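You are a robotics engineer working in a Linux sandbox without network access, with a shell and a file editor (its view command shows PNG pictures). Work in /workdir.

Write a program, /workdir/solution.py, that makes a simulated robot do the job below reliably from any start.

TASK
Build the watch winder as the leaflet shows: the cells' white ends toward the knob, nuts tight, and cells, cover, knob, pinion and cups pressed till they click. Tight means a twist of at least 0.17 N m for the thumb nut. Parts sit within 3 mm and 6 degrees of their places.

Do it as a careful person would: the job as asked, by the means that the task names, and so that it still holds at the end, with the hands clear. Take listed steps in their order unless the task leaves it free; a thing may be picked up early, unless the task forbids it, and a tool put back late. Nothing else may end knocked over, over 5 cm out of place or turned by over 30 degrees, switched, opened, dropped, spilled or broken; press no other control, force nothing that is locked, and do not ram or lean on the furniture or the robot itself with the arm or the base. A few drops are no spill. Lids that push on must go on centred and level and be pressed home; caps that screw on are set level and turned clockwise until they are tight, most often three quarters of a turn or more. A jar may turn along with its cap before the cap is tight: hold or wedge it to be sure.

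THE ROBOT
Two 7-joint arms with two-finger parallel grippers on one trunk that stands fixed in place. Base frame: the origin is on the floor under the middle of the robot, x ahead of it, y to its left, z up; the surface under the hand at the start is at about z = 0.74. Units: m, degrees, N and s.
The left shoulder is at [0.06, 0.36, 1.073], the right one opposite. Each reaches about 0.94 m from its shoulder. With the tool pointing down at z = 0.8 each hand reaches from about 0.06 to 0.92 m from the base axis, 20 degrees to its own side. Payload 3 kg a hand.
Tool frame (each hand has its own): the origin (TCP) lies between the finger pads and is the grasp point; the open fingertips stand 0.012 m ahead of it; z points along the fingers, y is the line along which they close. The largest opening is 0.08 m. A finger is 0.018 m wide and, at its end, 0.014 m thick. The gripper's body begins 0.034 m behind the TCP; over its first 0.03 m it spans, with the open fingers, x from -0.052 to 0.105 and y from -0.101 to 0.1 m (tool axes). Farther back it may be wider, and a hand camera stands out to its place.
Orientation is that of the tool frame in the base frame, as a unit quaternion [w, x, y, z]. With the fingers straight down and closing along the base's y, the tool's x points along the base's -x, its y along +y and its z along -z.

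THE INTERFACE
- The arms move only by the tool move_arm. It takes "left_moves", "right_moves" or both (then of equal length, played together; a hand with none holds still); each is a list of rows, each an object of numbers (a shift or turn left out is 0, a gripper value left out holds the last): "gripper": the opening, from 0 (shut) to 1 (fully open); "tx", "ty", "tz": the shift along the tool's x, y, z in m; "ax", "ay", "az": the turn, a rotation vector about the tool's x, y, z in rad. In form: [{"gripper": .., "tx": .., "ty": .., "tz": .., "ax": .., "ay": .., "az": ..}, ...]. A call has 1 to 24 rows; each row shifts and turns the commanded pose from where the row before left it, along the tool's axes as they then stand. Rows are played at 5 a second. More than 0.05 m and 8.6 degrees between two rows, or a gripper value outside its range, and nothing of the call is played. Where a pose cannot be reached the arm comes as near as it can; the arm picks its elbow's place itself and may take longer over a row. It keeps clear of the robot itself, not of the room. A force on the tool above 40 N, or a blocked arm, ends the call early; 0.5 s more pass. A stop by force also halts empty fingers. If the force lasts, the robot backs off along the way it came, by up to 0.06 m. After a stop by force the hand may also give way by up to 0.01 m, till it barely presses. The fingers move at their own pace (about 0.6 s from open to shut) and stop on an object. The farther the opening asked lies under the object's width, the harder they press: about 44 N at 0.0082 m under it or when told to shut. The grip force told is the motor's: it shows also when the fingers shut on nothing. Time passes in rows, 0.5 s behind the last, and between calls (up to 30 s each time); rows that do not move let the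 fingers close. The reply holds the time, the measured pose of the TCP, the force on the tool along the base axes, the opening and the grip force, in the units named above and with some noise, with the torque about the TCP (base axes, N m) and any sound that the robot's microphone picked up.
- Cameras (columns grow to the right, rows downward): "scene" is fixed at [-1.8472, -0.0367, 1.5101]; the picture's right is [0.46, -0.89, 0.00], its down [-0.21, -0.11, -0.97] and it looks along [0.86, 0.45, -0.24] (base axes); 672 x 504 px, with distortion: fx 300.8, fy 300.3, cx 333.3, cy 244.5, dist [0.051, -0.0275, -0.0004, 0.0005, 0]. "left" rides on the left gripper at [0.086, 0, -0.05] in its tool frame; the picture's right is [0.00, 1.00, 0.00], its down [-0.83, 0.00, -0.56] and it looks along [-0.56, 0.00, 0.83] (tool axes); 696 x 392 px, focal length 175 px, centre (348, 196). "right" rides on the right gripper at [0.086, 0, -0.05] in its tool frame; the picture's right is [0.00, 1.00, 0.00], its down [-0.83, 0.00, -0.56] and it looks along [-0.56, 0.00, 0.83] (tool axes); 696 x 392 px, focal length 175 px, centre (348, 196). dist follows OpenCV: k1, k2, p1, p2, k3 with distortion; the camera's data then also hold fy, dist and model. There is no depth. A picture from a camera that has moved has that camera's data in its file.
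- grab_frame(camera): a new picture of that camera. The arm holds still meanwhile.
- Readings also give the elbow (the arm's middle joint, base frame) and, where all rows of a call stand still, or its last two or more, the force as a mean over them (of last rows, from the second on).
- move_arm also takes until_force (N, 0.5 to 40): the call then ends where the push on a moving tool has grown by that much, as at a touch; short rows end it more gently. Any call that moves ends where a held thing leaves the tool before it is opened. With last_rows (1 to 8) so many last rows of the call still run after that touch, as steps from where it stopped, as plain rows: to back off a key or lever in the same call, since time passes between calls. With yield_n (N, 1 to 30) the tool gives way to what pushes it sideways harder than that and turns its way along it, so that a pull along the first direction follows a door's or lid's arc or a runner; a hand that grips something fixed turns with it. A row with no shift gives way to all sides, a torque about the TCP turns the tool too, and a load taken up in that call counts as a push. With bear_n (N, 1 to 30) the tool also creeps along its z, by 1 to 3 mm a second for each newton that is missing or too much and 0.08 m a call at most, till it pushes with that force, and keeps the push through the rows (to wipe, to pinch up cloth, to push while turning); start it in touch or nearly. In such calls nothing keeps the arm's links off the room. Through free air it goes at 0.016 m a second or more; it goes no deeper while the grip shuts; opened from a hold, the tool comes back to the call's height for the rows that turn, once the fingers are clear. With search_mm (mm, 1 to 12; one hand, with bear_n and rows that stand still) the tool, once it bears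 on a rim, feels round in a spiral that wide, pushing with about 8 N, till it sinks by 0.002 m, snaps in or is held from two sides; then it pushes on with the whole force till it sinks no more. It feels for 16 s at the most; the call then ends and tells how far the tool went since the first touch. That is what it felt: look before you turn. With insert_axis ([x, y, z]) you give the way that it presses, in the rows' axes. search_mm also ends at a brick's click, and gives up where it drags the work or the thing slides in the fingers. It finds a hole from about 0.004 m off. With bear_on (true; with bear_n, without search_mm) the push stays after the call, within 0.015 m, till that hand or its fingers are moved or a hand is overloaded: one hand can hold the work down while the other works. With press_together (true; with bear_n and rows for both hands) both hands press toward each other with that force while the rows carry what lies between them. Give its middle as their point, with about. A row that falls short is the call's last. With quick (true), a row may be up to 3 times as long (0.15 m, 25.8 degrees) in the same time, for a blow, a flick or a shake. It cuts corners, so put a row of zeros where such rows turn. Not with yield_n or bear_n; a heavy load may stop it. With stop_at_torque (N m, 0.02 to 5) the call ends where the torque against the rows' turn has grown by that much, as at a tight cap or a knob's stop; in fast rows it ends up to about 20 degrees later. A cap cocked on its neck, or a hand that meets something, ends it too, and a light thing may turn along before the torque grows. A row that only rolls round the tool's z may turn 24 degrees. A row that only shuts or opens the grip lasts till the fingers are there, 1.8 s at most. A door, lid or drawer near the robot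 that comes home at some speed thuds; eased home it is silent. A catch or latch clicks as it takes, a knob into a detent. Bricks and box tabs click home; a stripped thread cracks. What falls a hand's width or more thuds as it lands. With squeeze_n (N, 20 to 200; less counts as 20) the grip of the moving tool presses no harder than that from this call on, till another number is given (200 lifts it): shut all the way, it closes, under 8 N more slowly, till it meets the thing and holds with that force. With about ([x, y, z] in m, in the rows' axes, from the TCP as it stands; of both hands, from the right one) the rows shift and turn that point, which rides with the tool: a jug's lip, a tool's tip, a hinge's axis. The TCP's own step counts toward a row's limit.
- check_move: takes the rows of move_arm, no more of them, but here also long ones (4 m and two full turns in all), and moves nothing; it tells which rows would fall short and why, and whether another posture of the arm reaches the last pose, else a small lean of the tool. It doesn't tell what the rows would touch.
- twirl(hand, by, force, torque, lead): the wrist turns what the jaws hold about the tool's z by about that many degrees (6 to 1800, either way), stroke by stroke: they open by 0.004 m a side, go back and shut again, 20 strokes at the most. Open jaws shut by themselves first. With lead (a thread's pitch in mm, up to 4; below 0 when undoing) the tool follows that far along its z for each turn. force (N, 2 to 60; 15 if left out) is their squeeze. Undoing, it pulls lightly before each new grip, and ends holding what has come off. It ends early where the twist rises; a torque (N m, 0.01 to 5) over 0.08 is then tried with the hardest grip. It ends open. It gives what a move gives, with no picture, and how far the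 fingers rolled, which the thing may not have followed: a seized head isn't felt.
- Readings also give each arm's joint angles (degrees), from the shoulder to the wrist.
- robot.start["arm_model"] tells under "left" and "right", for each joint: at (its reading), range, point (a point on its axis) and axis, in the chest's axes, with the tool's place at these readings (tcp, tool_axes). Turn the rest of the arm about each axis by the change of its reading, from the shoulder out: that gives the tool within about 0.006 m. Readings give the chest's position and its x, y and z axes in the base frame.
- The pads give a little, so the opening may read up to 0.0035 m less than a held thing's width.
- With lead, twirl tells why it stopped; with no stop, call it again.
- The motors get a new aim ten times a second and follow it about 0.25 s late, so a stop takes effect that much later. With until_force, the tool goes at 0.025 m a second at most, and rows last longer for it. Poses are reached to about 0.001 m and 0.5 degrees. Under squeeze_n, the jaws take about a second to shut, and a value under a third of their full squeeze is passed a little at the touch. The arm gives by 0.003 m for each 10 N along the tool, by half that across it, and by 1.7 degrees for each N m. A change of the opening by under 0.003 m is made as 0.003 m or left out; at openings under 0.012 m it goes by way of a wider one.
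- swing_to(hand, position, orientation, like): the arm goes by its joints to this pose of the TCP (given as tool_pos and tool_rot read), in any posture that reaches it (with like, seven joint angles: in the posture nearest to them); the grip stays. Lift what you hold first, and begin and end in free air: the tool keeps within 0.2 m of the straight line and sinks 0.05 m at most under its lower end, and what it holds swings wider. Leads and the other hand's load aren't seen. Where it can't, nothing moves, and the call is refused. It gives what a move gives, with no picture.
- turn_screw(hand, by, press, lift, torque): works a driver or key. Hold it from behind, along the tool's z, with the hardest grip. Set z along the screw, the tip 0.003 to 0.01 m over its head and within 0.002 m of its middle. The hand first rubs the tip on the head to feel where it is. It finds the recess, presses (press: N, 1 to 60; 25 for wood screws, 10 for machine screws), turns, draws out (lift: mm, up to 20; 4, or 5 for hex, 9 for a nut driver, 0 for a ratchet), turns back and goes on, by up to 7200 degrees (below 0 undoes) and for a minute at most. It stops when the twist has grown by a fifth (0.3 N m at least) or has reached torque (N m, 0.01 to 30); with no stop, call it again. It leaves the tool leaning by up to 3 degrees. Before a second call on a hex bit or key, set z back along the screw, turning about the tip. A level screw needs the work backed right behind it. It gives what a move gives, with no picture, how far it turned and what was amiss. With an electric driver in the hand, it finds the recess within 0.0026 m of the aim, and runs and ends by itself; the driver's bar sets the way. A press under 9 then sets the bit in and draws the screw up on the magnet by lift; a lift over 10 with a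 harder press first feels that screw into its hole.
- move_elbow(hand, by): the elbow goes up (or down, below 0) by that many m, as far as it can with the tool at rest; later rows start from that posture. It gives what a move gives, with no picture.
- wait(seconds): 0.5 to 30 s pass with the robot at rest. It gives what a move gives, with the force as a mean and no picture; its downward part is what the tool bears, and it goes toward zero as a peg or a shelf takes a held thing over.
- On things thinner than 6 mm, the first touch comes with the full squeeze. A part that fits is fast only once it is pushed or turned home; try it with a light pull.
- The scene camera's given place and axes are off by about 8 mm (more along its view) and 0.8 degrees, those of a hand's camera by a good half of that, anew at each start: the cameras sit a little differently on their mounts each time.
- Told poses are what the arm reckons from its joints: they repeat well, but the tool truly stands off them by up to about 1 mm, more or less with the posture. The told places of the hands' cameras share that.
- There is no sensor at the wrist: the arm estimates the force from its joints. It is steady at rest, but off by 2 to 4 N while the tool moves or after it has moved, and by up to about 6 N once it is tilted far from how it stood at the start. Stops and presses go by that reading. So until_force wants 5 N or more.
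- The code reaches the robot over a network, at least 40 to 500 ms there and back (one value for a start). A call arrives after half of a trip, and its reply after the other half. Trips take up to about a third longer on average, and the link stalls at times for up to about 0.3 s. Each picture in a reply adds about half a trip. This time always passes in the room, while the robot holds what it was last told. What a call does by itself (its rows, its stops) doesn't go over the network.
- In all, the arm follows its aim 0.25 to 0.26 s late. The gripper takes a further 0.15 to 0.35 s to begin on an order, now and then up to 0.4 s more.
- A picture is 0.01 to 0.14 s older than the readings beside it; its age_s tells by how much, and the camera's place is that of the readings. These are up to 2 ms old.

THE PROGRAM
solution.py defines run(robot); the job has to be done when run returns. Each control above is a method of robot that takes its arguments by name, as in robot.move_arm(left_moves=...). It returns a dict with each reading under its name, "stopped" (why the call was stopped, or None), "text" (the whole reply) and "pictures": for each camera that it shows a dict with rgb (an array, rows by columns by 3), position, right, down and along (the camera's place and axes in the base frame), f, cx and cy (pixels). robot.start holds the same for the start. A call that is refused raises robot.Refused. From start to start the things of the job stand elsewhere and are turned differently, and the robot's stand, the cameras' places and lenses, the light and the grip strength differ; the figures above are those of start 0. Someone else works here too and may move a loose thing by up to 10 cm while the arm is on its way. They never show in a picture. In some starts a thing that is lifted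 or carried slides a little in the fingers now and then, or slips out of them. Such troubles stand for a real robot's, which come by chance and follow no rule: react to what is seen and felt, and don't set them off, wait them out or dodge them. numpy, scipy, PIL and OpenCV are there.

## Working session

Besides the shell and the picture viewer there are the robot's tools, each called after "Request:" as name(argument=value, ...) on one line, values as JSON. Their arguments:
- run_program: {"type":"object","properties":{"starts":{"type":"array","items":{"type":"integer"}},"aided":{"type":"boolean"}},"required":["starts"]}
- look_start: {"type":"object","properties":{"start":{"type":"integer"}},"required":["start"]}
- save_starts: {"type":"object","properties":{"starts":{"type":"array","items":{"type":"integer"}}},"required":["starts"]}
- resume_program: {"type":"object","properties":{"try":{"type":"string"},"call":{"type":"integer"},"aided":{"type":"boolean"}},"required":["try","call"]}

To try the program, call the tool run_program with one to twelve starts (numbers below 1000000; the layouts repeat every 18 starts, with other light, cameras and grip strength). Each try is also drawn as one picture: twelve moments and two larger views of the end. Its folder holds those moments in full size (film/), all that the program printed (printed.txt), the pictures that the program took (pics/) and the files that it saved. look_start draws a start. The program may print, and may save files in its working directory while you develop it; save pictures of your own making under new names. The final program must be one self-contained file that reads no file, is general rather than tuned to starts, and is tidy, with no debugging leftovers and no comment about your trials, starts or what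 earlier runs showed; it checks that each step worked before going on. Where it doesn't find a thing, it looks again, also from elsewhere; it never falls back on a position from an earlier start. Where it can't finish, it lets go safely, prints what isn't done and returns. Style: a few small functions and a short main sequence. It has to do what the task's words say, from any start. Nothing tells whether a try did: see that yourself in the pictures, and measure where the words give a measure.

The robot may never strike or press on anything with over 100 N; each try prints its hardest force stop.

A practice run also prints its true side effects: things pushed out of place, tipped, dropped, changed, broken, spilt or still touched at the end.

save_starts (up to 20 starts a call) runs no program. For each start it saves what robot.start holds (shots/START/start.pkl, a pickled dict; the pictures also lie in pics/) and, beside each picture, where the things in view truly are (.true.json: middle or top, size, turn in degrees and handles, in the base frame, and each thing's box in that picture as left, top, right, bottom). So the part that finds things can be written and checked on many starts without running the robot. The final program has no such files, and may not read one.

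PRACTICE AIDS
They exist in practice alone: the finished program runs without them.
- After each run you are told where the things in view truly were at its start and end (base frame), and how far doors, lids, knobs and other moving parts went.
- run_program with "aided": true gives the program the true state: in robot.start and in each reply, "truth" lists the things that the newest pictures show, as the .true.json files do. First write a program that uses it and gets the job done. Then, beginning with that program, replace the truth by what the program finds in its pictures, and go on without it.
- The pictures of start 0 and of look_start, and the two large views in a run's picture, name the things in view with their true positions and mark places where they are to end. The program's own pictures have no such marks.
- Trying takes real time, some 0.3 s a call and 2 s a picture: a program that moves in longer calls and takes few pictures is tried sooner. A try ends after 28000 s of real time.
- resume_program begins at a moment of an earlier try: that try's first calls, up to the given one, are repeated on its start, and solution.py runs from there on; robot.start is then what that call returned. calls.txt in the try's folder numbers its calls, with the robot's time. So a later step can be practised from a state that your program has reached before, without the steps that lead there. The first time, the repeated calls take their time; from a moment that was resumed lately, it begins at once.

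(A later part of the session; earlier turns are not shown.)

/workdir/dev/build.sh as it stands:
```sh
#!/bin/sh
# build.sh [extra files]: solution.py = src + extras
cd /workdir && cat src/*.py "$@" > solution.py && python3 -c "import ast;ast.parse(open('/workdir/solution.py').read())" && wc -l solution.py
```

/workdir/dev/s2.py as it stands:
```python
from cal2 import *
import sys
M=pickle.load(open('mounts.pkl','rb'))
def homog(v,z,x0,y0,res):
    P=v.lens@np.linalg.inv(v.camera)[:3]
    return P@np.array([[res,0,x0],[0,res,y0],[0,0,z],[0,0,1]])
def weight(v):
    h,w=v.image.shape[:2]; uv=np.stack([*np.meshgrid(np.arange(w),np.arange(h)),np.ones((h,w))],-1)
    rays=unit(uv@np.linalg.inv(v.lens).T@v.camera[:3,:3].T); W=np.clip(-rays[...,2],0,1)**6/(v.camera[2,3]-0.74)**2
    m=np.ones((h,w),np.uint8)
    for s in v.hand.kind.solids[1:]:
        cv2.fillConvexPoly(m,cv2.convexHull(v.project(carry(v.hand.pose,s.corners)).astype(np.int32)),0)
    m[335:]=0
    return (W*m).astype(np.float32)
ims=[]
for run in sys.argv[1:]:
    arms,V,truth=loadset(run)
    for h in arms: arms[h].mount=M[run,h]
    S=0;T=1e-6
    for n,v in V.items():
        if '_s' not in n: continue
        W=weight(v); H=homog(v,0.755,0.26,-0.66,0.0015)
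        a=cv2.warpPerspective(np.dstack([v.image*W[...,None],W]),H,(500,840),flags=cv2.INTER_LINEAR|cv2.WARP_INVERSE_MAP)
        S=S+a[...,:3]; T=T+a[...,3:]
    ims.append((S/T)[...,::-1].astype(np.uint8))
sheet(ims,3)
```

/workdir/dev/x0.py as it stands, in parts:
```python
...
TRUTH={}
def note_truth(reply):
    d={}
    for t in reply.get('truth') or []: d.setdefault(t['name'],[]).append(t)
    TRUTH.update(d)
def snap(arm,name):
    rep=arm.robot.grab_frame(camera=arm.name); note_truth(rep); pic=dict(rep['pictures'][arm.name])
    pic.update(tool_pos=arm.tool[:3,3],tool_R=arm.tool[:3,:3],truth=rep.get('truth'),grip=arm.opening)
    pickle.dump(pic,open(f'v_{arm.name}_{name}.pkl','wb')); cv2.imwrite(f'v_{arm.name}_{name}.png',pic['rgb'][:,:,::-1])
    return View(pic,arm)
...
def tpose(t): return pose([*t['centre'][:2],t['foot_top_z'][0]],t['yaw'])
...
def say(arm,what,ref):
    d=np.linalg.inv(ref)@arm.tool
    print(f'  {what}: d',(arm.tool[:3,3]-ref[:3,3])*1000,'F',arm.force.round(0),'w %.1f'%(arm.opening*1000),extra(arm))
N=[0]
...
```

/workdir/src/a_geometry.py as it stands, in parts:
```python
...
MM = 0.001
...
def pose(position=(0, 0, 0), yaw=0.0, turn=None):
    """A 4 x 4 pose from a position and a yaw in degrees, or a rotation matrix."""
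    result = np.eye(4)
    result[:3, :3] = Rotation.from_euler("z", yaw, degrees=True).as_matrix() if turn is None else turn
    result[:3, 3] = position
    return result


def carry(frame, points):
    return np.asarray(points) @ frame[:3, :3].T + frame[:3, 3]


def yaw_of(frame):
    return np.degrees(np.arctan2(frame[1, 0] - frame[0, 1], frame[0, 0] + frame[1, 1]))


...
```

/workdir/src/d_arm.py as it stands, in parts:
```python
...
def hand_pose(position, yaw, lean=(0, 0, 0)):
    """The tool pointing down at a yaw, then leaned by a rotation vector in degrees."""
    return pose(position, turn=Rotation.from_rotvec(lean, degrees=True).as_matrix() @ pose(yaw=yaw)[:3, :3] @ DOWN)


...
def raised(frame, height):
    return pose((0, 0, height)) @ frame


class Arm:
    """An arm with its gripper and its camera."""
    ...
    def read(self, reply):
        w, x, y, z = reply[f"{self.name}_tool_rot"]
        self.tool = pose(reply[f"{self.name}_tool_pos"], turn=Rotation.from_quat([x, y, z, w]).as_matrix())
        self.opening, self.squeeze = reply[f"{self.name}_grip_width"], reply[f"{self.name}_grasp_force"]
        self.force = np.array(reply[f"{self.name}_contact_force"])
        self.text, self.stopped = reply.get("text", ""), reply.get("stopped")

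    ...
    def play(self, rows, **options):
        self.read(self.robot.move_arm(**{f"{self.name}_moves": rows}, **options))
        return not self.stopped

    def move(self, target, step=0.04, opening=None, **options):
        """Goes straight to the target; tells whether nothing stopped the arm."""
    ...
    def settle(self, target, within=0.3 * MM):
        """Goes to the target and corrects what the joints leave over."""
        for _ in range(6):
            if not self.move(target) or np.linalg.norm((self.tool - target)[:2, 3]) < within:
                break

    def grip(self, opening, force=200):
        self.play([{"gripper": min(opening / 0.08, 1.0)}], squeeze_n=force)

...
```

View /workdir/pics/a.png

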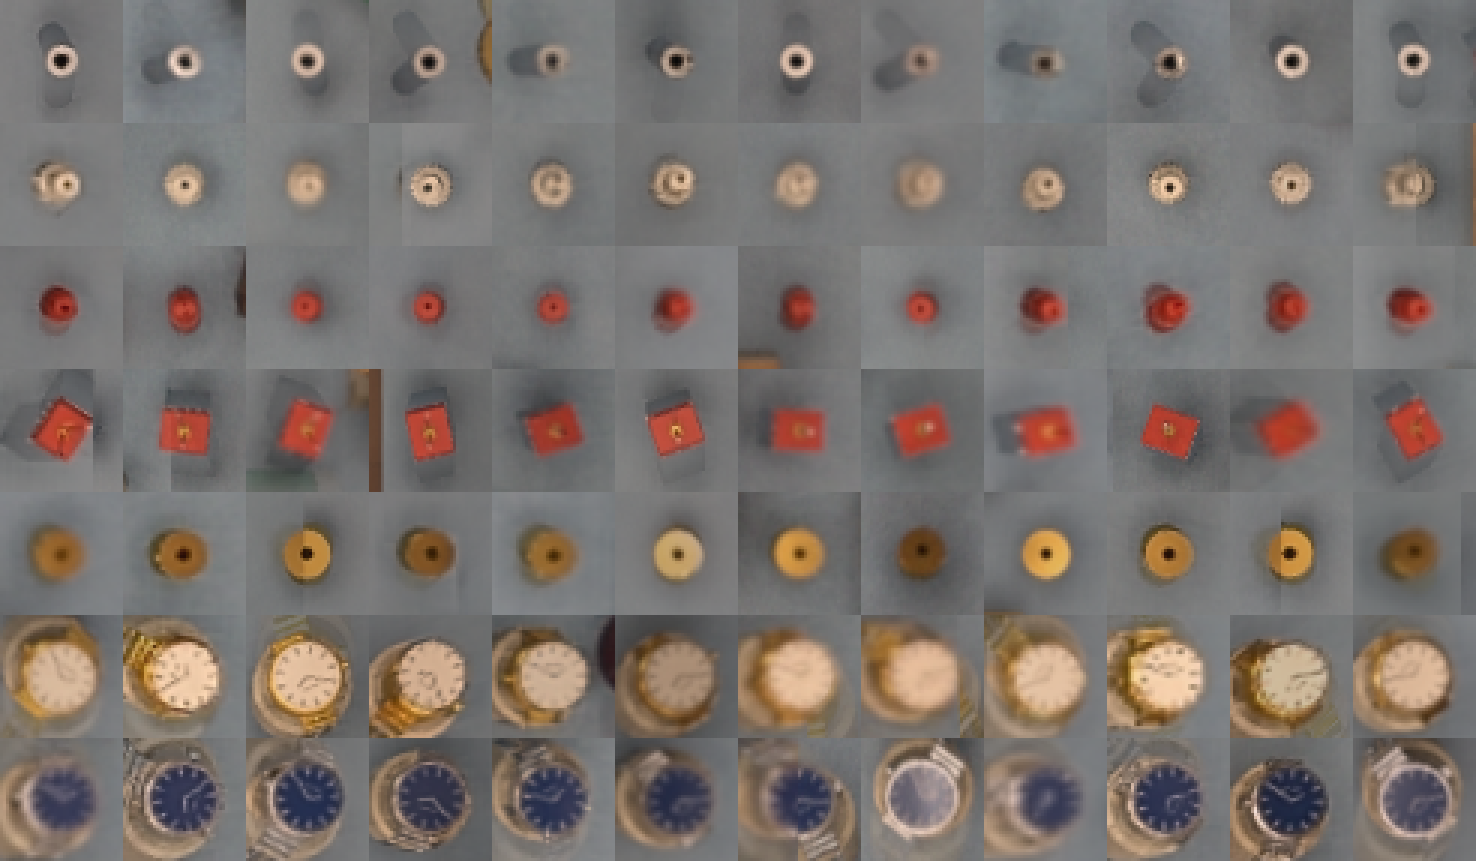

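```bash
cd /workdir/dev && cat > s4.py <<'EOF'
from dl import *
import re,ast
txt=open('/workdir/truth_all.txt').read()
L={}
for blk in txt.split('-- ')[1:]:
    ls=blk.strip().split('\n'); n=int(ls[0]); L[n]=[]
    for l in ls[1:]:
        m=re.match(r'\s*(.*?) (\[.*?\]) (\[.*?\]) (\S+) ',l); L[n].append((m[1],ast.literal_eval(m[2]),float(m[4])))
def wd(p,side,z):
    r=np.hypot(p[0]-0.06,p[1]-0.36*side); return np.hypot(r-0.088,z+0.2104-1.073)
if __name__=='__main__':
  S={'cell+':(29,-38,38),'cell-':(-29,-38,38),'knob':(86,-38,40),'motor':(0,20,38),'lg+':(52,20,58),'lg-':(-52,20,58),'sp+':(98,20,49),'sp-':(-98,20,49)}
  print(' '*22,*[f'{k:9s}' for k in S])
  for n,T in L.items():
    b=[t for t in T if t[0]=='winder base'][0]; B=pose([*b[1][:2],0.74],b[2]); out=[]
    for k,s in S.items():
        p=carry(B,np.array(s)*MM); out.append('%3d/%3d  '%(wd(p,1,p[2])*1000,wd(p,-1,p[2])*1000))
    print(f'{n:2d} {b[1][0]:.3f} {b[1][1]:6.3f} {b[2]:5.0f}',*out)
EOF
python3 s4.py; cat /workdir/dev/r1.py | head -30
```

```text
                       cell+     cell-     knob      motor     lg+       lg-       sp+       sp-      
 0 0.734 -0.092    -3 772/654   724/601   821/707   718/651   761/695   671/603   803/738   634/564  
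 1 0.656 -0.024   -98 605/554   580/591   634/522   644/617   665/586   622/647   688/563   609/678  
 2 0.612 -0.042   -84 593/509   553/534   635/489   615/573   648/552   580/593   681/540   554/616  
 3 0.578 -0.262   -12 772/461   728/407   817/514   714/455   754/499   671/405   792/542   637/367  
 4 0.724 -0.105  -163 680/604   716/661   646/547   743/627   711/573   773/677   687/529   804/723  
 5 0.647 -0.077   -88 639/524   601/548   678/504   664/588   695/567   632/607   726/554   608/630  
 6 0.677 -0.019   -89 626/576   594/604   661/551   658/640   684/615   630/663   712/600   610/688  
 7 0.784  0.020   -17 751/729   694/687   806/772   714/748   763/783   660/711   810/818   616/682  
 8 0.567 -0.130   -94 614/429   575/458   654/406   638/493   669/468   604/516   701/454   579/542  
 9 0.625 -0.181  -102 683/465   652/494   717/440   716/528   742/503   688/552   769/487   669/579  
10 0.525 -0.130   -90 590/393   546/420   634/371   607/456   642/433   569/477   678/421   540/502  
11 0.632 -0.061   -83 621/518   580/540   664/502   642/582   675/563   606/599   709/554   579/620  
12 0.664 -0.072    95 671/632   707/613   638/655   645/568   609/586   678/549   583/608   711/538  
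13 0.761  0.020   -33 721/696   663/667   777/727   698/731   748/755   645/706   794/780   601/689  
14 0.710  0.005   -88 641/616   611/643   674/592   675/680   700/656   648/702   726/640   630/727  
15 0.617  0.059    -5 593/612   541/568   644/657   544/628   589/664   493/589   633/700   453/559  
16 0.510 -0.115    92 577/478   619/455   539/506   559/415   518/437   597/390   487/464   635/376  
17 0.787 -0.193   -80 826/624   782/627   870/626   843/683   879/680   804/685   915/683   774/692  
from tri import *
def grid(im,box,res,step=0.005):
    im=im.copy()
    for x in np.arange(np.ceil(box[0]/step)*step,box[1],step):
        u=int(round((x-box[0])/res)); cv2.line(im,(u,0),(u,8),(0,255,255),1); im[::6,min(u,im.shape[1]-1)]=(0,255,255)
        if round(x*1000)%10==0: cv2.putText(im,str(round(x*1000)),(u+2,20),0,0.4,(0,255,255))
    for y in np.arange(np.ceil(box[2]/step)*step,box[3],step):
        v=int(round((box[3]-y)/res)); im[min(v,im.shape[0]-1),::6]=(0,255,255)
        if round(y*1000)%10==0: cv2.putText(im,str(round(y*1000)),(2,v-2),0,0.4,(0,255,255))
    return im
if __name__=='__main__':
    box=(-0.068,0.1,-0.058,-0.018); out=[]
    vs=[load(n) for n in ['b_top','b_0n','b_45','b_90','b_m45','b_m90','b_c3','b_c4']]
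    for z in (0.023,0.031,0.035):
        im=np.mean([rect(v,z,box) for v in vs],0).clip(0,255).astype(np.uint8)
        out.append(grid(cv2.convertScaleAbs(im,alpha=1.5),box,0.0001))
    cv2.imwrite('../pics/a.png',np.vstack(out))
```

```bash
cd /workdir/dev && python3 s2.py 007_start7 007_start13 006_start0 006_start4 && python3 -c "
import cv2
a=cv2.imread('/workdir/pics/a.png'); import numpy as np
b=np.hstack([a[:840],a[840:,:500]])[100:760]; cv2.imwrite('/workdir/pics/a.png',b)"
```

```text
(no output)
```

View /workdir/pics/a.png

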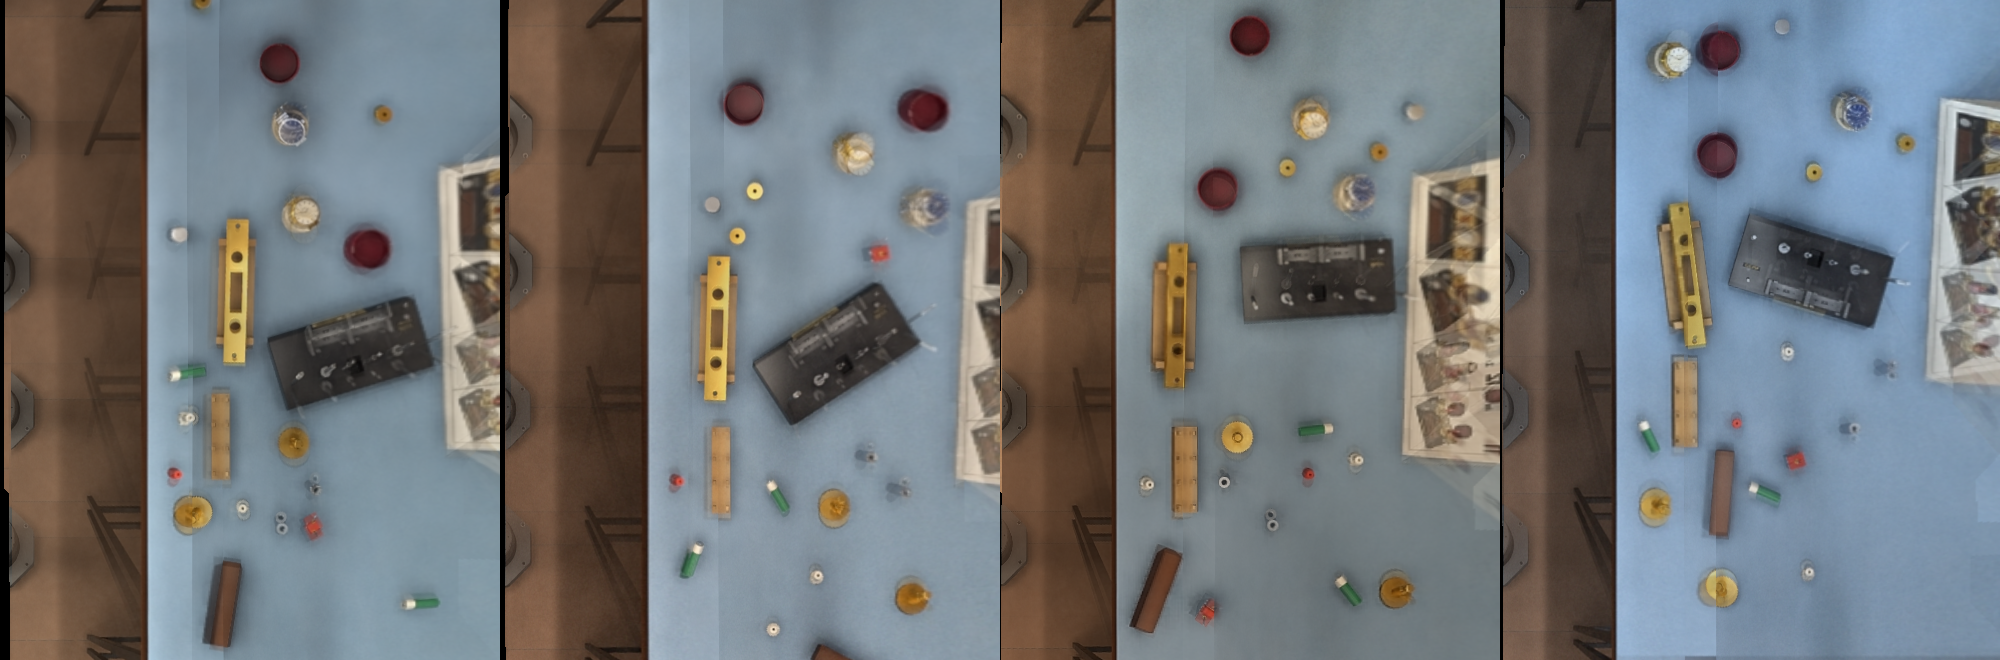

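```bash
cd /workdir
cat > dev/x3.py <<'EOF'
def run(robot):
    L,R=Arm(robot,'left',1),Arm(robot,'right',-1); note_truth(robot.start)
    B=tpose(TRUTH['winder base'][0]); y0=yaw_of(B)
    R.move(hand_pose((0.35,-0.55,1.05),0))
    held=hand_pose((-0.075,0.02,0.05),90); g=B@held
    L.move(raised(g,0.10),opening=0.066); L.move(raised(g,0.03)); L.move(g,step=0.005,until_force=8); L.settle(g); L.grip(0); say(L,'grip',g); snap(L,'a')
    goal=np.array([0.70,0.03,-90]) if y0<-25 else np.array([0.745,0.02,-50])
    for s in np.linspace([*B[:2,3],y0],goal,5)[1:]:
        P=pose((*s[:2],0.74),s[2]); L.move(P@held,step=0.008); say(L,'drag',P@held); L.play([{}]*3); print(L.force,L.text.split('ft_torque')[1][:30]); snap(L,'b'); print(s,TRUTH['winder base'][0])
    L.grip(0.066); L.move(raised(L.tool,0.04),step=0.01); L.move(raised(L.tool,0.1)); snap(L,'c'); print(TRUTH['winder base'][0])
EOF
dev/build.sh dev/x0.py dev/x3.py
```

```text
469 solution.py
```

Request:
run_program(starts=[7,13], aided=true)

```text
start 7: the program ran to its end; ended at 33 s after 23 calls; force stops 0; side effects: none; picture: runs/022_start7/film.png
truly, at the start (base frame, m): winder base middle [0.784, 0.02, 0.775], turned -17.0 degrees; motor middle [0.726, 0.281, 0.759], turned -29.0 degrees; small gear middle [0.546, 0.116, 0.747], turned -156.0 degrees; large gear middle [0.552, 0.262, 0.756], turned 46.0 degrees; spacer middle [0.68, 0.276, 0.754], turned 95.0 degrees; small gear middle [0.624, 0.253, 0.747], turned 15.0 degrees; large gear middle [0.703, 0.155, 0.756], turned 44.0 degrees; spacer middle [0.728, 0.22, 0.754], turned -11.0 degrees; brass bridge middle [0.614, -0.073, 0.757], turned -89.0 degrees; gold watch middle [0.711, -0.188, 0.758], turned 140.0 degrees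; silver watch middle [0.693, -0.324, 0.758], turned -39.0 degrees; cell middle [0.895, 0.394, 0.747], turned 177.0 degrees; cell middle [0.542, 0.049, 0.747], turned 171.0 degrees; cell cover middle [0.598, 0.397, 0.75], turned -81.0 degrees; red pinion middle [0.527, 0.201, 0.747], turned -79.0 degrees; thumb nut middle [0.565, -0.511, 0.747], turned -157.0 degrees
truly, at the end (base frame, m): winder base middle [0.753, 0.052, 0.775], turned -18.0 degrees; motor middle [0.726, 0.281, 0.759], turned -29.0 degrees; small gear middle [0.546, 0.116, 0.747], turned -156.0 degrees; large gear middle [0.552, 0.262, 0.756], turned 46.0 degrees; spacer middle [0.68, 0.276, 0.754], turned 95.0 degrees; small gear middle [0.624, 0.253, 0.747], turned 15.0 degrees; large gear middle [0.703, 0.155, 0.756], turned 44.0 degrees; spacer middle [0.728, 0.22, 0.754], turned -11.0 degrees; brass bridge middle [0.614, -0.073, 0.757], turned -89.0 degrees; gold watch middle [0.711, -0.188, 0.758], turned 140.0 degrees; silver watch middle [0.693, -0.324, 0.758], turned -39.0 degrees; cell middle [0.895, 0.394, 0.747], turned 177.0 degrees; cell middle [0.542, 0.049, 0.747], turned 171.0 degrees; cell cover middle [0.598, 0.397, 0.75], turned -81.0 degrees; red pinion middle [0.527, 0.201, 0.747], turned -79.0 degrees; thumb nut middle [0.565, -0.511, 0.747], turned -157.0 degrees
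  grip: d [-0.42  0.15  0.2 ] F [-2. -0.  1.] w 52.0 
  drag: d [ 0.65 -1.08 -0.2 ] F [ 4. -3.  1.] w 51.6 
[ 2.7 -3.2  1.5] : [0.44, 0.67, -0.06]
left_gri
[  0.77   0.02 -25.25] {'name': 'winder base', 'centre': [0.779, 0.026, 0.775], 'size': [0.224, 0.11, 0.07], 'yaw': -18.0, 'tilt': 0, 'foot_top_z': [0.74, 0.81]}
  drag: d [ 2.9  -1.37  2.5 ] F [ 4. -2.  2.] w 6.0 stopped in row 2 (left hand): the held thing left the tool; the commanded pose is now the measured one
[ 3.9 -2.2  1.8] : [0.05, 0.48, -0.03]
left_gri
[  0.76   0.02 -33.5 ] {'name': 'winder base', 'centre': [0.76, 0.043, 0.775], 'size': [0.224, 0.11, 0.07], 'yaw': -16.0, 'tilt': 0, 'foot_top_z': [0.74, 0.81]}
  drag: d [ 1.29 -2.66  2.1 ] F [ 4. -8.  3.] w 6.0 
[ 3.4 -7.8  4.5] : [0.09, 0.11, -0.09]
left_gri
[  0.75   0.02 -41.75] {'name': 'winder base', 'centre': [0.756, 0.047, 0.775], 'size': [0.224, 0.11, 0.07], 'yaw': -17.0, 'tilt': 0, 'foot_top_z': [0.74, 0.81]}
  drag: d [-0.41 -1.71  1.6 ] F [ 2. -9.  6.] w 6.0 
[ 1.8 -8.9  6.6] : [0.02, 0.06, -0.08]
left_gri
[  0.74   0.02 -50.  ] {'name': 'winder base', 'centre': [0.753, 0.052, 0.775], 'size': [0.224, 0.11, 0.07], 'yaw': -18.0, 'tilt': 0, 'foot_top_z': [0.74, 0.81]}
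{'name': 'winder base', 'centre': [0.753, 0.052, 0.775], 'size': [0.224, 0.11, 0.07], 'yaw': -18.0, 'tilt': 0, 'foot_top_z': [0.74, 0.81]}

start 13: the program ran to its end; ended at 39 s after 23 calls; force stops 0; side effects: none; picture: runs/022_start13/film.png
truly, at the start (base frame, m): winder base middle [0.761, 0.02, 0.775], turned -33.0 degrees; motor middle [0.822, -0.131, 0.759], turned 77.0 degrees; small gear middle [0.737, 0.351, 0.747], turned -116.0 degrees; large gear middle [0.765, 0.25, 0.756], turned -41.0 degrees; spacer middle [0.807, 0.173, 0.754], turned 85.0 degrees; small gear middle [0.67, 0.432, 0.747], turned 112.0 degrees; large gear middle [0.885, 0.385, 0.756], turned -111.0 degrees; spacer middle [0.856, 0.224, 0.754], turned 45.0 degrees; brass bridge middle [0.585, -0.019, 0.757], turned -88.0 degrees; gold watch middle [0.786, -0.282, 0.758], turned 130.0 degrees; silver watch middle [0.892, -0.198, 0.758], turned 99.0 degrees; cell middle [0.549, 0.329, 0.747], turned -70.0 degrees; cell middle [0.677, 0.233, 0.747], turned -121.0 degrees; cell cover middle [0.789, 0.496, 0.75], turned 27.0 degrees; red pinion middle [0.529, 0.211, 0.747], turned 158.0 degrees; thumb nut middle [0.615, -0.157, 0.747], turned -73.0 degrees
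truly, at the end (base frame, m): winder base middle [0.748, 0.057, 0.775], turned -38.0 degrees; motor middle [0.822, -0.131, 0.759], turned 77.0 degrees; small gear middle [0.737, 0.351, 0.747], turned -116.0 degrees; large gear middle [0.765, 0.25, 0.756], turned -41.0 degrees; spacer middle [0.807, 0.173, 0.754], turned 85.0 degrees; small gear middle [0.67, 0.432, 0.747], turned 112.0 degrees; large gear middle [0.885, 0.385, 0.756], turned -111.0 degrees; spacer middle [0.856, 0.224, 0.754], turned 45.0 degrees; brass bridge middle [0.585, -0.019, 0.757], turned -88.0 degrees; gold watch middle [0.786, -0.282, 0.758], turned 130.0 degrees; silver watch middle [0.892, -0.198, 0.758], turned 99.0 degrees; cell middle [0.549, 0.329, 0.747], turned -70.0 degrees; cell middle [0.677, 0.233, 0.747], turned -121.0 degrees; cell cover middle [0.789, 0.496, 0.75], turned 27.0 degrees; red pinion middle [0.529, 0.211, 0.747], turned 158.0 degrees; thumb nut middle [0.615, -0.157, 0.747], turned -73.0 degrees
  grip: d [-0.09  0.08  0.  ] F [ 2. -2.  0.] w 51.9 
  drag: d [ 0.07 -3.55 -0.1 ] F [ 6. -6.  1.] w 51.1 
[ 5.2 -5.9  1.1] : [0.3, 0.22, 0.17]
left_grip_
[  0.75   0.02 -47.25] {'name': 'winder base', 'centre': [0.757, 0.026, 0.775], 'size': [0.224, 0.11, 0.07], 'yaw': -36.0, 'tilt': 0, 'foot_top_z': [0.74, 0.81]}
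  drag: d [-0.39 -0.65  1.3 ] F [1. 0. 2.] w 5.9 stopped in row 2 (left hand): the held thing left the tool; the commanded pose is now the measured one
[0.9 0.9 1.2] : [0.07, 0.23, 0.07]
left_grip
[  0.73   0.03 -61.5 ] {'name': 'winder base', 'centre': [0.744, 0.053, 0.775], 'size': [0.224, 0.11, 0.07], 'yaw': -35.0, 'tilt': 0, 'foot_top_z': [0.74, 0.81]}
  drag: d [-1.47 -3.12  1.3 ] F [-5. -4.  2.] w 5.9 
[-4.4 -3.   1.7] : [0.05, -0.06, 0.0]
left_grip
[  0.72   0.03 -75.75] {'name': 'winder base', 'centre': [0.745, 0.055, 0.775], 'size': [0.224, 0.11, 0.07], 'yaw': -36.0, 'tilt': 0, 'foot_top_z': [0.74, 0.81]}
  drag: d [-0.4 -0.1  0.7] F [-8. -1.  5.] w 5.9 
[-8.7 -0.2  4.4] : [-0.03, -0.05, 0.04]
left_gr
[  0.7    0.03 -90.  ] {'name': 'winder base', 'centre': [0.748, 0.057, 0.775], 'size': [0.224, 0.11, 0.07], 'yaw': -38.0, 'tilt': 0, 'foot_top_z': [0.74, 0.81]}
{'name': 'winder base', 'centre': [0.748, 0.057, 0.775], 'size': [0.224, 0.11, 0.07], 'yaw': -38.0, 'tilt': 0, 'foot_top_z': [0.74, 0.81]}
```

```bash
cd /workdir
cat > dev/x3.py <<'EOF'
def run(robot):
    L,R=Arm(robot,'left',1),Arm(robot,'right',-1); note_truth(robot.start)
    B=tpose(TRUTH['winder base'][0]); y0=yaw_of(B)
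    L.move(hand_pose((0.35,0.55,1.05),0)); A=R
    held=hand_pose((0,-0.0235,0.024),0,(0,-5,0) if y0>-25 else (0,0,0)); g=B@held
    A.move(raised(g,0.10),opening=0.071); A.settle(raised(g,0.03)); A.move(g,step=0.003,until_force=8); say(A,'down',g); A.grip(0); say(A,'grip',g); snap(A,'a')
    goal=np.array([0.70,0.03,-90]) if y0<-25 else np.array([0.735,0.01,-90])
    for s in np.linspace([*B[:2,3],y0],goal,5)[1:]:
        P=pose((*s[:2],0.74),s[2]); A.move(P@held,step=0.008); say(A,'drag',P@held); A.play([{}]*3); print(A.force,A.text.split('right_ft_torque')[1][:22]); snap(A,'b'); t=TRUTH['winder base'][0]; print(s*[1000,1000,1],t['centre'],t['yaw'],t['tilt'])
    A.grip(0.071); A.move(raised(A.tool,0.04),step=0.01); A.move(raised(A.tool,0.1)); snap(A,'c'); print(TRUTH['winder base'][0])
EOF
dev/build.sh dev/x0.py dev/x3.py
```

```text
469 solution.py
```

Request:
run_program(starts=[7,13], aided=true)

```text
start 7: the program ran to its end; ended at 36 s after 26 calls; force stops 1, the hardest at 42 N; side effects: none; picture: runs/023_start7/film.png
truly, at the start (base frame, m): winder base middle [0.784, 0.02, 0.775], turned -17.0 degrees; motor middle [0.726, 0.281, 0.759], turned -29.0 degrees; small gear middle [0.546, 0.116, 0.747], turned -156.0 degrees; large gear middle [0.552, 0.262, 0.756], turned 46.0 degrees; spacer middle [0.68, 0.276, 0.754], turned 95.0 degrees; small gear middle [0.624, 0.253, 0.747], turned 15.0 degrees; large gear middle [0.703, 0.155, 0.756], turned 44.0 degrees; spacer middle [0.728, 0.22, 0.754], turned -11.0 degrees; brass bridge middle [0.614, -0.073, 0.757], turned -89.0 degrees; gold watch middle [0.711, -0.188, 0.758], turned 140.0 degrees; silver watch middle [0.693, -0.324, 0.758], turned -39.0 degrees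; cell middle [0.895, 0.394, 0.747], turned 177.0 degrees; cell middle [0.542, 0.049, 0.747], turned 171.0 degrees; cell cover middle [0.598, 0.397, 0.75], turned -81.0 degrees; red pinion middle [0.527, 0.201, 0.747], turned -79.0 degrees; thumb nut middle [0.565, -0.511, 0.747], turned -157.0 degrees
truly, at the end (base frame, m): winder base middle [0.755, 0.019, 0.775], turned -55.0 degrees; motor middle [0.726, 0.281, 0.759], turned -29.0 degrees; small gear middle [0.546, 0.116, 0.747], turned -156.0 degrees; large gear middle [0.552, 0.262, 0.756], turned 46.0 degrees; spacer middle [0.68, 0.276, 0.754], turned 95.0 degrees; small gear middle [0.624, 0.253, 0.747], turned 15.0 degrees; large gear middle [0.704, 0.162, 0.756], turned 48.0 degrees; spacer middle [0.728, 0.22, 0.754], turned -11.0 degrees; brass bridge middle [0.614, -0.073, 0.757], turned -89.0 degrees; gold watch middle [0.711, -0.188, 0.758], turned 140.0 degrees; silver watch middle [0.693, -0.324, 0.758], turned -39.0 degrees; cell middle [0.895, 0.394, 0.747], turned 177.0 degrees; cell middle [0.542, 0.049, 0.747], turned 171.0 degrees; cell cover middle [0.598, 0.397, 0.75], turned -81.0 degrees; red pinion middle [0.527, 0.201, 0.747], turned -79.0 degrees; thumb nut middle [0.565, -0.511, 0.747], turned -157.0 degrees
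  down: d [0.97 0.77 9.8 ] F [-1. -0.  2.] w 71.0 stopped in row 10 (right hand): TOUCH
  grip: d [0.37 0.07 9.8 ] F [-1. -1.  2.] w 62.4 
  drag: d [ 5.11 -4.21 11.6 ] F [-2. -4.  2.] w 23.6 stopped in row 3 (right hand): the held thing left the tool; the commanded pose is now the measured one
[-2.2 -4.7  2. ] : [-0.1, -0.11, 0.38]

[771.75  17.5  -35.25] [0.783, 0.026, 0.775] -22.0 0
  drag: d [ 8.59 -1.92 11.5 ] F [13. -8. 16.] w 27.8 
[12.7 -7.9 16.1] : [-0.06, -0.15, 0.66]
[759.5  15.  -53.5] [0.774, 0.027, 0.775] -26.0 0
  drag: d [10.37 -2.44 11.7 ] F [-5.  0.  2.] w 29.8 stops so far: 1, the hardest at 42 N | stopped in row 4 (right hand): the force on the tool passed its limit at 42 N (the readings are from after the stop); the commanded pose is now the measured one
[-4.9  0.4  1.4] : [0.11, -0.26, 0.86]

[747.25  12.5  -71.75] [0.764, 0.028, 0.775] -34.0 0
  drag: d [ 7.9 -3.1 11.5] F [ 5. -8. 22.] w 36.0 stops so far: 1, the hardest at 42 N
[ 6.  -9.8 20.1] : [0.14, 0.27, 1.2]
ri
[735.  10. -90.] [0.756, 0.02, 0.775] -49.0 0
{'name': 'winder base', 'centre': [0.755, 0.019, 0.775], 'size': [0.224, 0.11, 0.07], 'yaw': -55.0, 'tilt': 0, 'foot_top_z': [0.74, 0.81]}

start 13: the program ran to its end; ended at 38 s after 22 calls; force stops 0; side effects: none; picture: runs/023_start13/film.png
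truly, at the start (base frame, m): winder base middle [0.761, 0.02, 0.775], turned -33.0 degrees; motor middle [0.822, -0.131, 0.759], turned 77.0 degrees; small gear middle [0.737, 0.351, 0.747], turned -116.0 degrees; large gear middle [0.765, 0.25, 0.756], turned -41.0 degrees; spacer middle [0.807, 0.173, 0.754], turned 85.0 degrees; small gear middle [0.67, 0.432, 0.747], turned 112.0 degrees; large gear middle [0.885, 0.385, 0.756], turned -111.0 degrees; spacer middle [0.856, 0.224, 0.754], turned 45.0 degrees; brass bridge middle [0.585, -0.019, 0.757], turned -88.0 degrees; gold watch middle [0.786, -0.282, 0.758], turned 130.0 degrees; silver watch middle [0.892, -0.198, 0.758], turned 99.0 degrees; cell middle [0.549, 0.329, 0.747], turned -70.0 degrees; cell middle [0.677, 0.233, 0.747], turned -121.0 degrees; cell cover middle [0.789, 0.496, 0.75], turned 27.0 degrees; red pinion middle [0.529, 0.211, 0.747], turned 158.0 degrees; thumb nut middle [0.615, -0.157, 0.747], turned -73.0 degrees
truly, at the end (base frame, m): winder base middle [0.701, 0.029, 0.775], turned -85.0 degrees; motor middle [0.822, -0.131, 0.759], turned 77.0 degrees; small gear middle [0.737, 0.351, 0.747], turned -116.0 degrees; large gear middle [0.765, 0.25, 0.756], turned -41.0 degrees; spacer middle [0.807, 0.173, 0.754], turned 85.0 degrees; small gear middle [0.67, 0.432, 0.747], turned 112.0 degrees; large gear middle [0.885, 0.385, 0.756], turned -111.0 degrees; spacer middle [0.856, 0.224, 0.754], turned 45.0 degrees; brass bridge middle [0.585, -0.019, 0.757], turned -88.0 degrees; gold watch middle [0.786, -0.282, 0.758], turned 130.0 degrees; silver watch middle [0.892, -0.198, 0.758], turned 99.0 degrees; cell middle [0.549, 0.329, 0.747], turned -70.0 degrees; cell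 middle [0.677, 0.233, 0.747], turned -121.0 degrees; cell cover middle [0.789, 0.496, 0.75], turned 27.0 degrees; red pinion middle [0.529, 0.211, 0.747], turned 158.0 degrees; thumb nut middle [0.615, -0.157, 0.747], turned -73.0 degrees
  down: d [-0.1  -0.19  1.  ] F [ 1. -1. -0.] w 71.0 
  grip: d [-0.6  -0.69  0.6 ] F [-4. -5.  0.] w 62.8 
  drag: d [ 1.41 -0.25 -1.3 ] F [ 2. -2. -0.] w 63.6 
[-4.7 -2.9 -0.5] : [0.2, -0.34, 0.0]
ri
[745.75  22.5  -47.25] [0.747, 0.022, 0.775] -45.0 0
  drag: d [ 0.75 -1.19 -1.5 ] F [ 4. -3. -1.] w 64.0 
[-3.5 -1.6 -0.4] : [0.0, -0.18, -0.1]
r
[730.5  25.  -61.5] [0.732, 0.023, 0.775] -57.0 0
  drag: d [ 0.23 -0.82 -1.3 ] F [ 1. -0. -8.] w 64.0 
[ 1.7 -0.3 -8.5] : [0.1, 0.31, 0.05]
ri
[715.25  27.5  -75.75] [0.717, 0.025, 0.776] -71.0 0
  drag: d [-0.2  0.5 -0.5] F [ 1. -0. -7.] w 64.0 
[ 0.9 -1.2 -7.1] : [0.11, 0.3, 0.07]
ri
[700.  30. -90.] [0.7, 0.028, 0.776] -85.0 0
{'name': 'winder base', 'centre': [0.701, 0.029, 0.775], 'size': [0.224, 0.11, 0.07], 'yaw': -85.0, 'tilt': 0, 'foot_top_z': [0.74, 0.81]}
```

```bash
cd /workdir
grep -n -i "twirl" runs/016_start16/calls.txt runs/017_start16/calls.txt | head -20; grep -h -i "stroke" runs/016_start16/log.txt runs/017_start16/log.txt | cut -c1-60,150-460 | head; tail -5 runs/016_start16/calls.txt
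```

```text
runs/016_start16/calls.txt:432:432 566.5 s twirl
runs/016_start16/calls.txt:434:434 627.5 s twirl
runs/017_start16/calls.txt:432:432 566.5 s twirl
runs/017_start16/calls.txt:434:434 627.5 s twirl
runs/017_start16/calls.txt:435:435 698.4 s twirl
runs/017_start16/calls.txt:436:436 720.6 s twirl
runs/017_start16/calls.txt:460:460 808.6 s twirl
runs/017_start16/calls.txt:461:461 869.3 s twirl
runs/017_start16/calls.txt:462:462 929.5 s twirl
runs/017_start16/calls.txt:463:463 1007.3 s twirl
runs/017_start16/calls.txt:464:464 1066.5 s twirl
566.5 r [ 494.1 -213.6  815.8] yaw -88.4 j [ 62.  20. -38. 10.0 | strokes: 3
627.5 r [ 493.8 -214.1  812.8] yaw -128.9 j [ 71.  24. -46. 40.0 | strokes: 6
627.5 l [420.9 419.8 999.7] yaw -0.2 j [ 26. -33. -37. 156. | strokes: 6
627.5 r [ 493.6 -214.   812.8] yaw -128.9 j [ 71.  24. -46. 40.0 | strokes: 6
698.4 r [ 493.7 -214.9  811.6] yaw -105.0 j [ 42.  18. -21. 97.0 | strokes: 7
720.6 r [ 493.3 -214.7  811.7] yaw 41.5 j [ 12.  16.   6. 14ose to the torque asked for fingers rolled: 29.0 | strokes: 2 | stopped: the twist at the wrist rose to the torque asked for
808.6 r [486.  -18.6 814. ] yaw -98.6 j [ 67.  28. -26. 127.0 | strokes: 7
869.3 r [486.5 -18.6 812. ] yaw -99.3 j [ 68.  29. -27. 127. | strokes: 6
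929.5 r [483.2 -19.7 815.1] yaw -126.2 j [110.  70. -75. 1220 | strokes: 6
1007.3 r [483.4 -18.7 817.9] yaw -36.4 j [ 54.  25. -14. 1280 | strokes: 7
431 547.4 s move_arm
432 566.5 s twirl
433 566.6 s grab_frame
434 627.5 s twirl
435 627.5 s grab_frame
```

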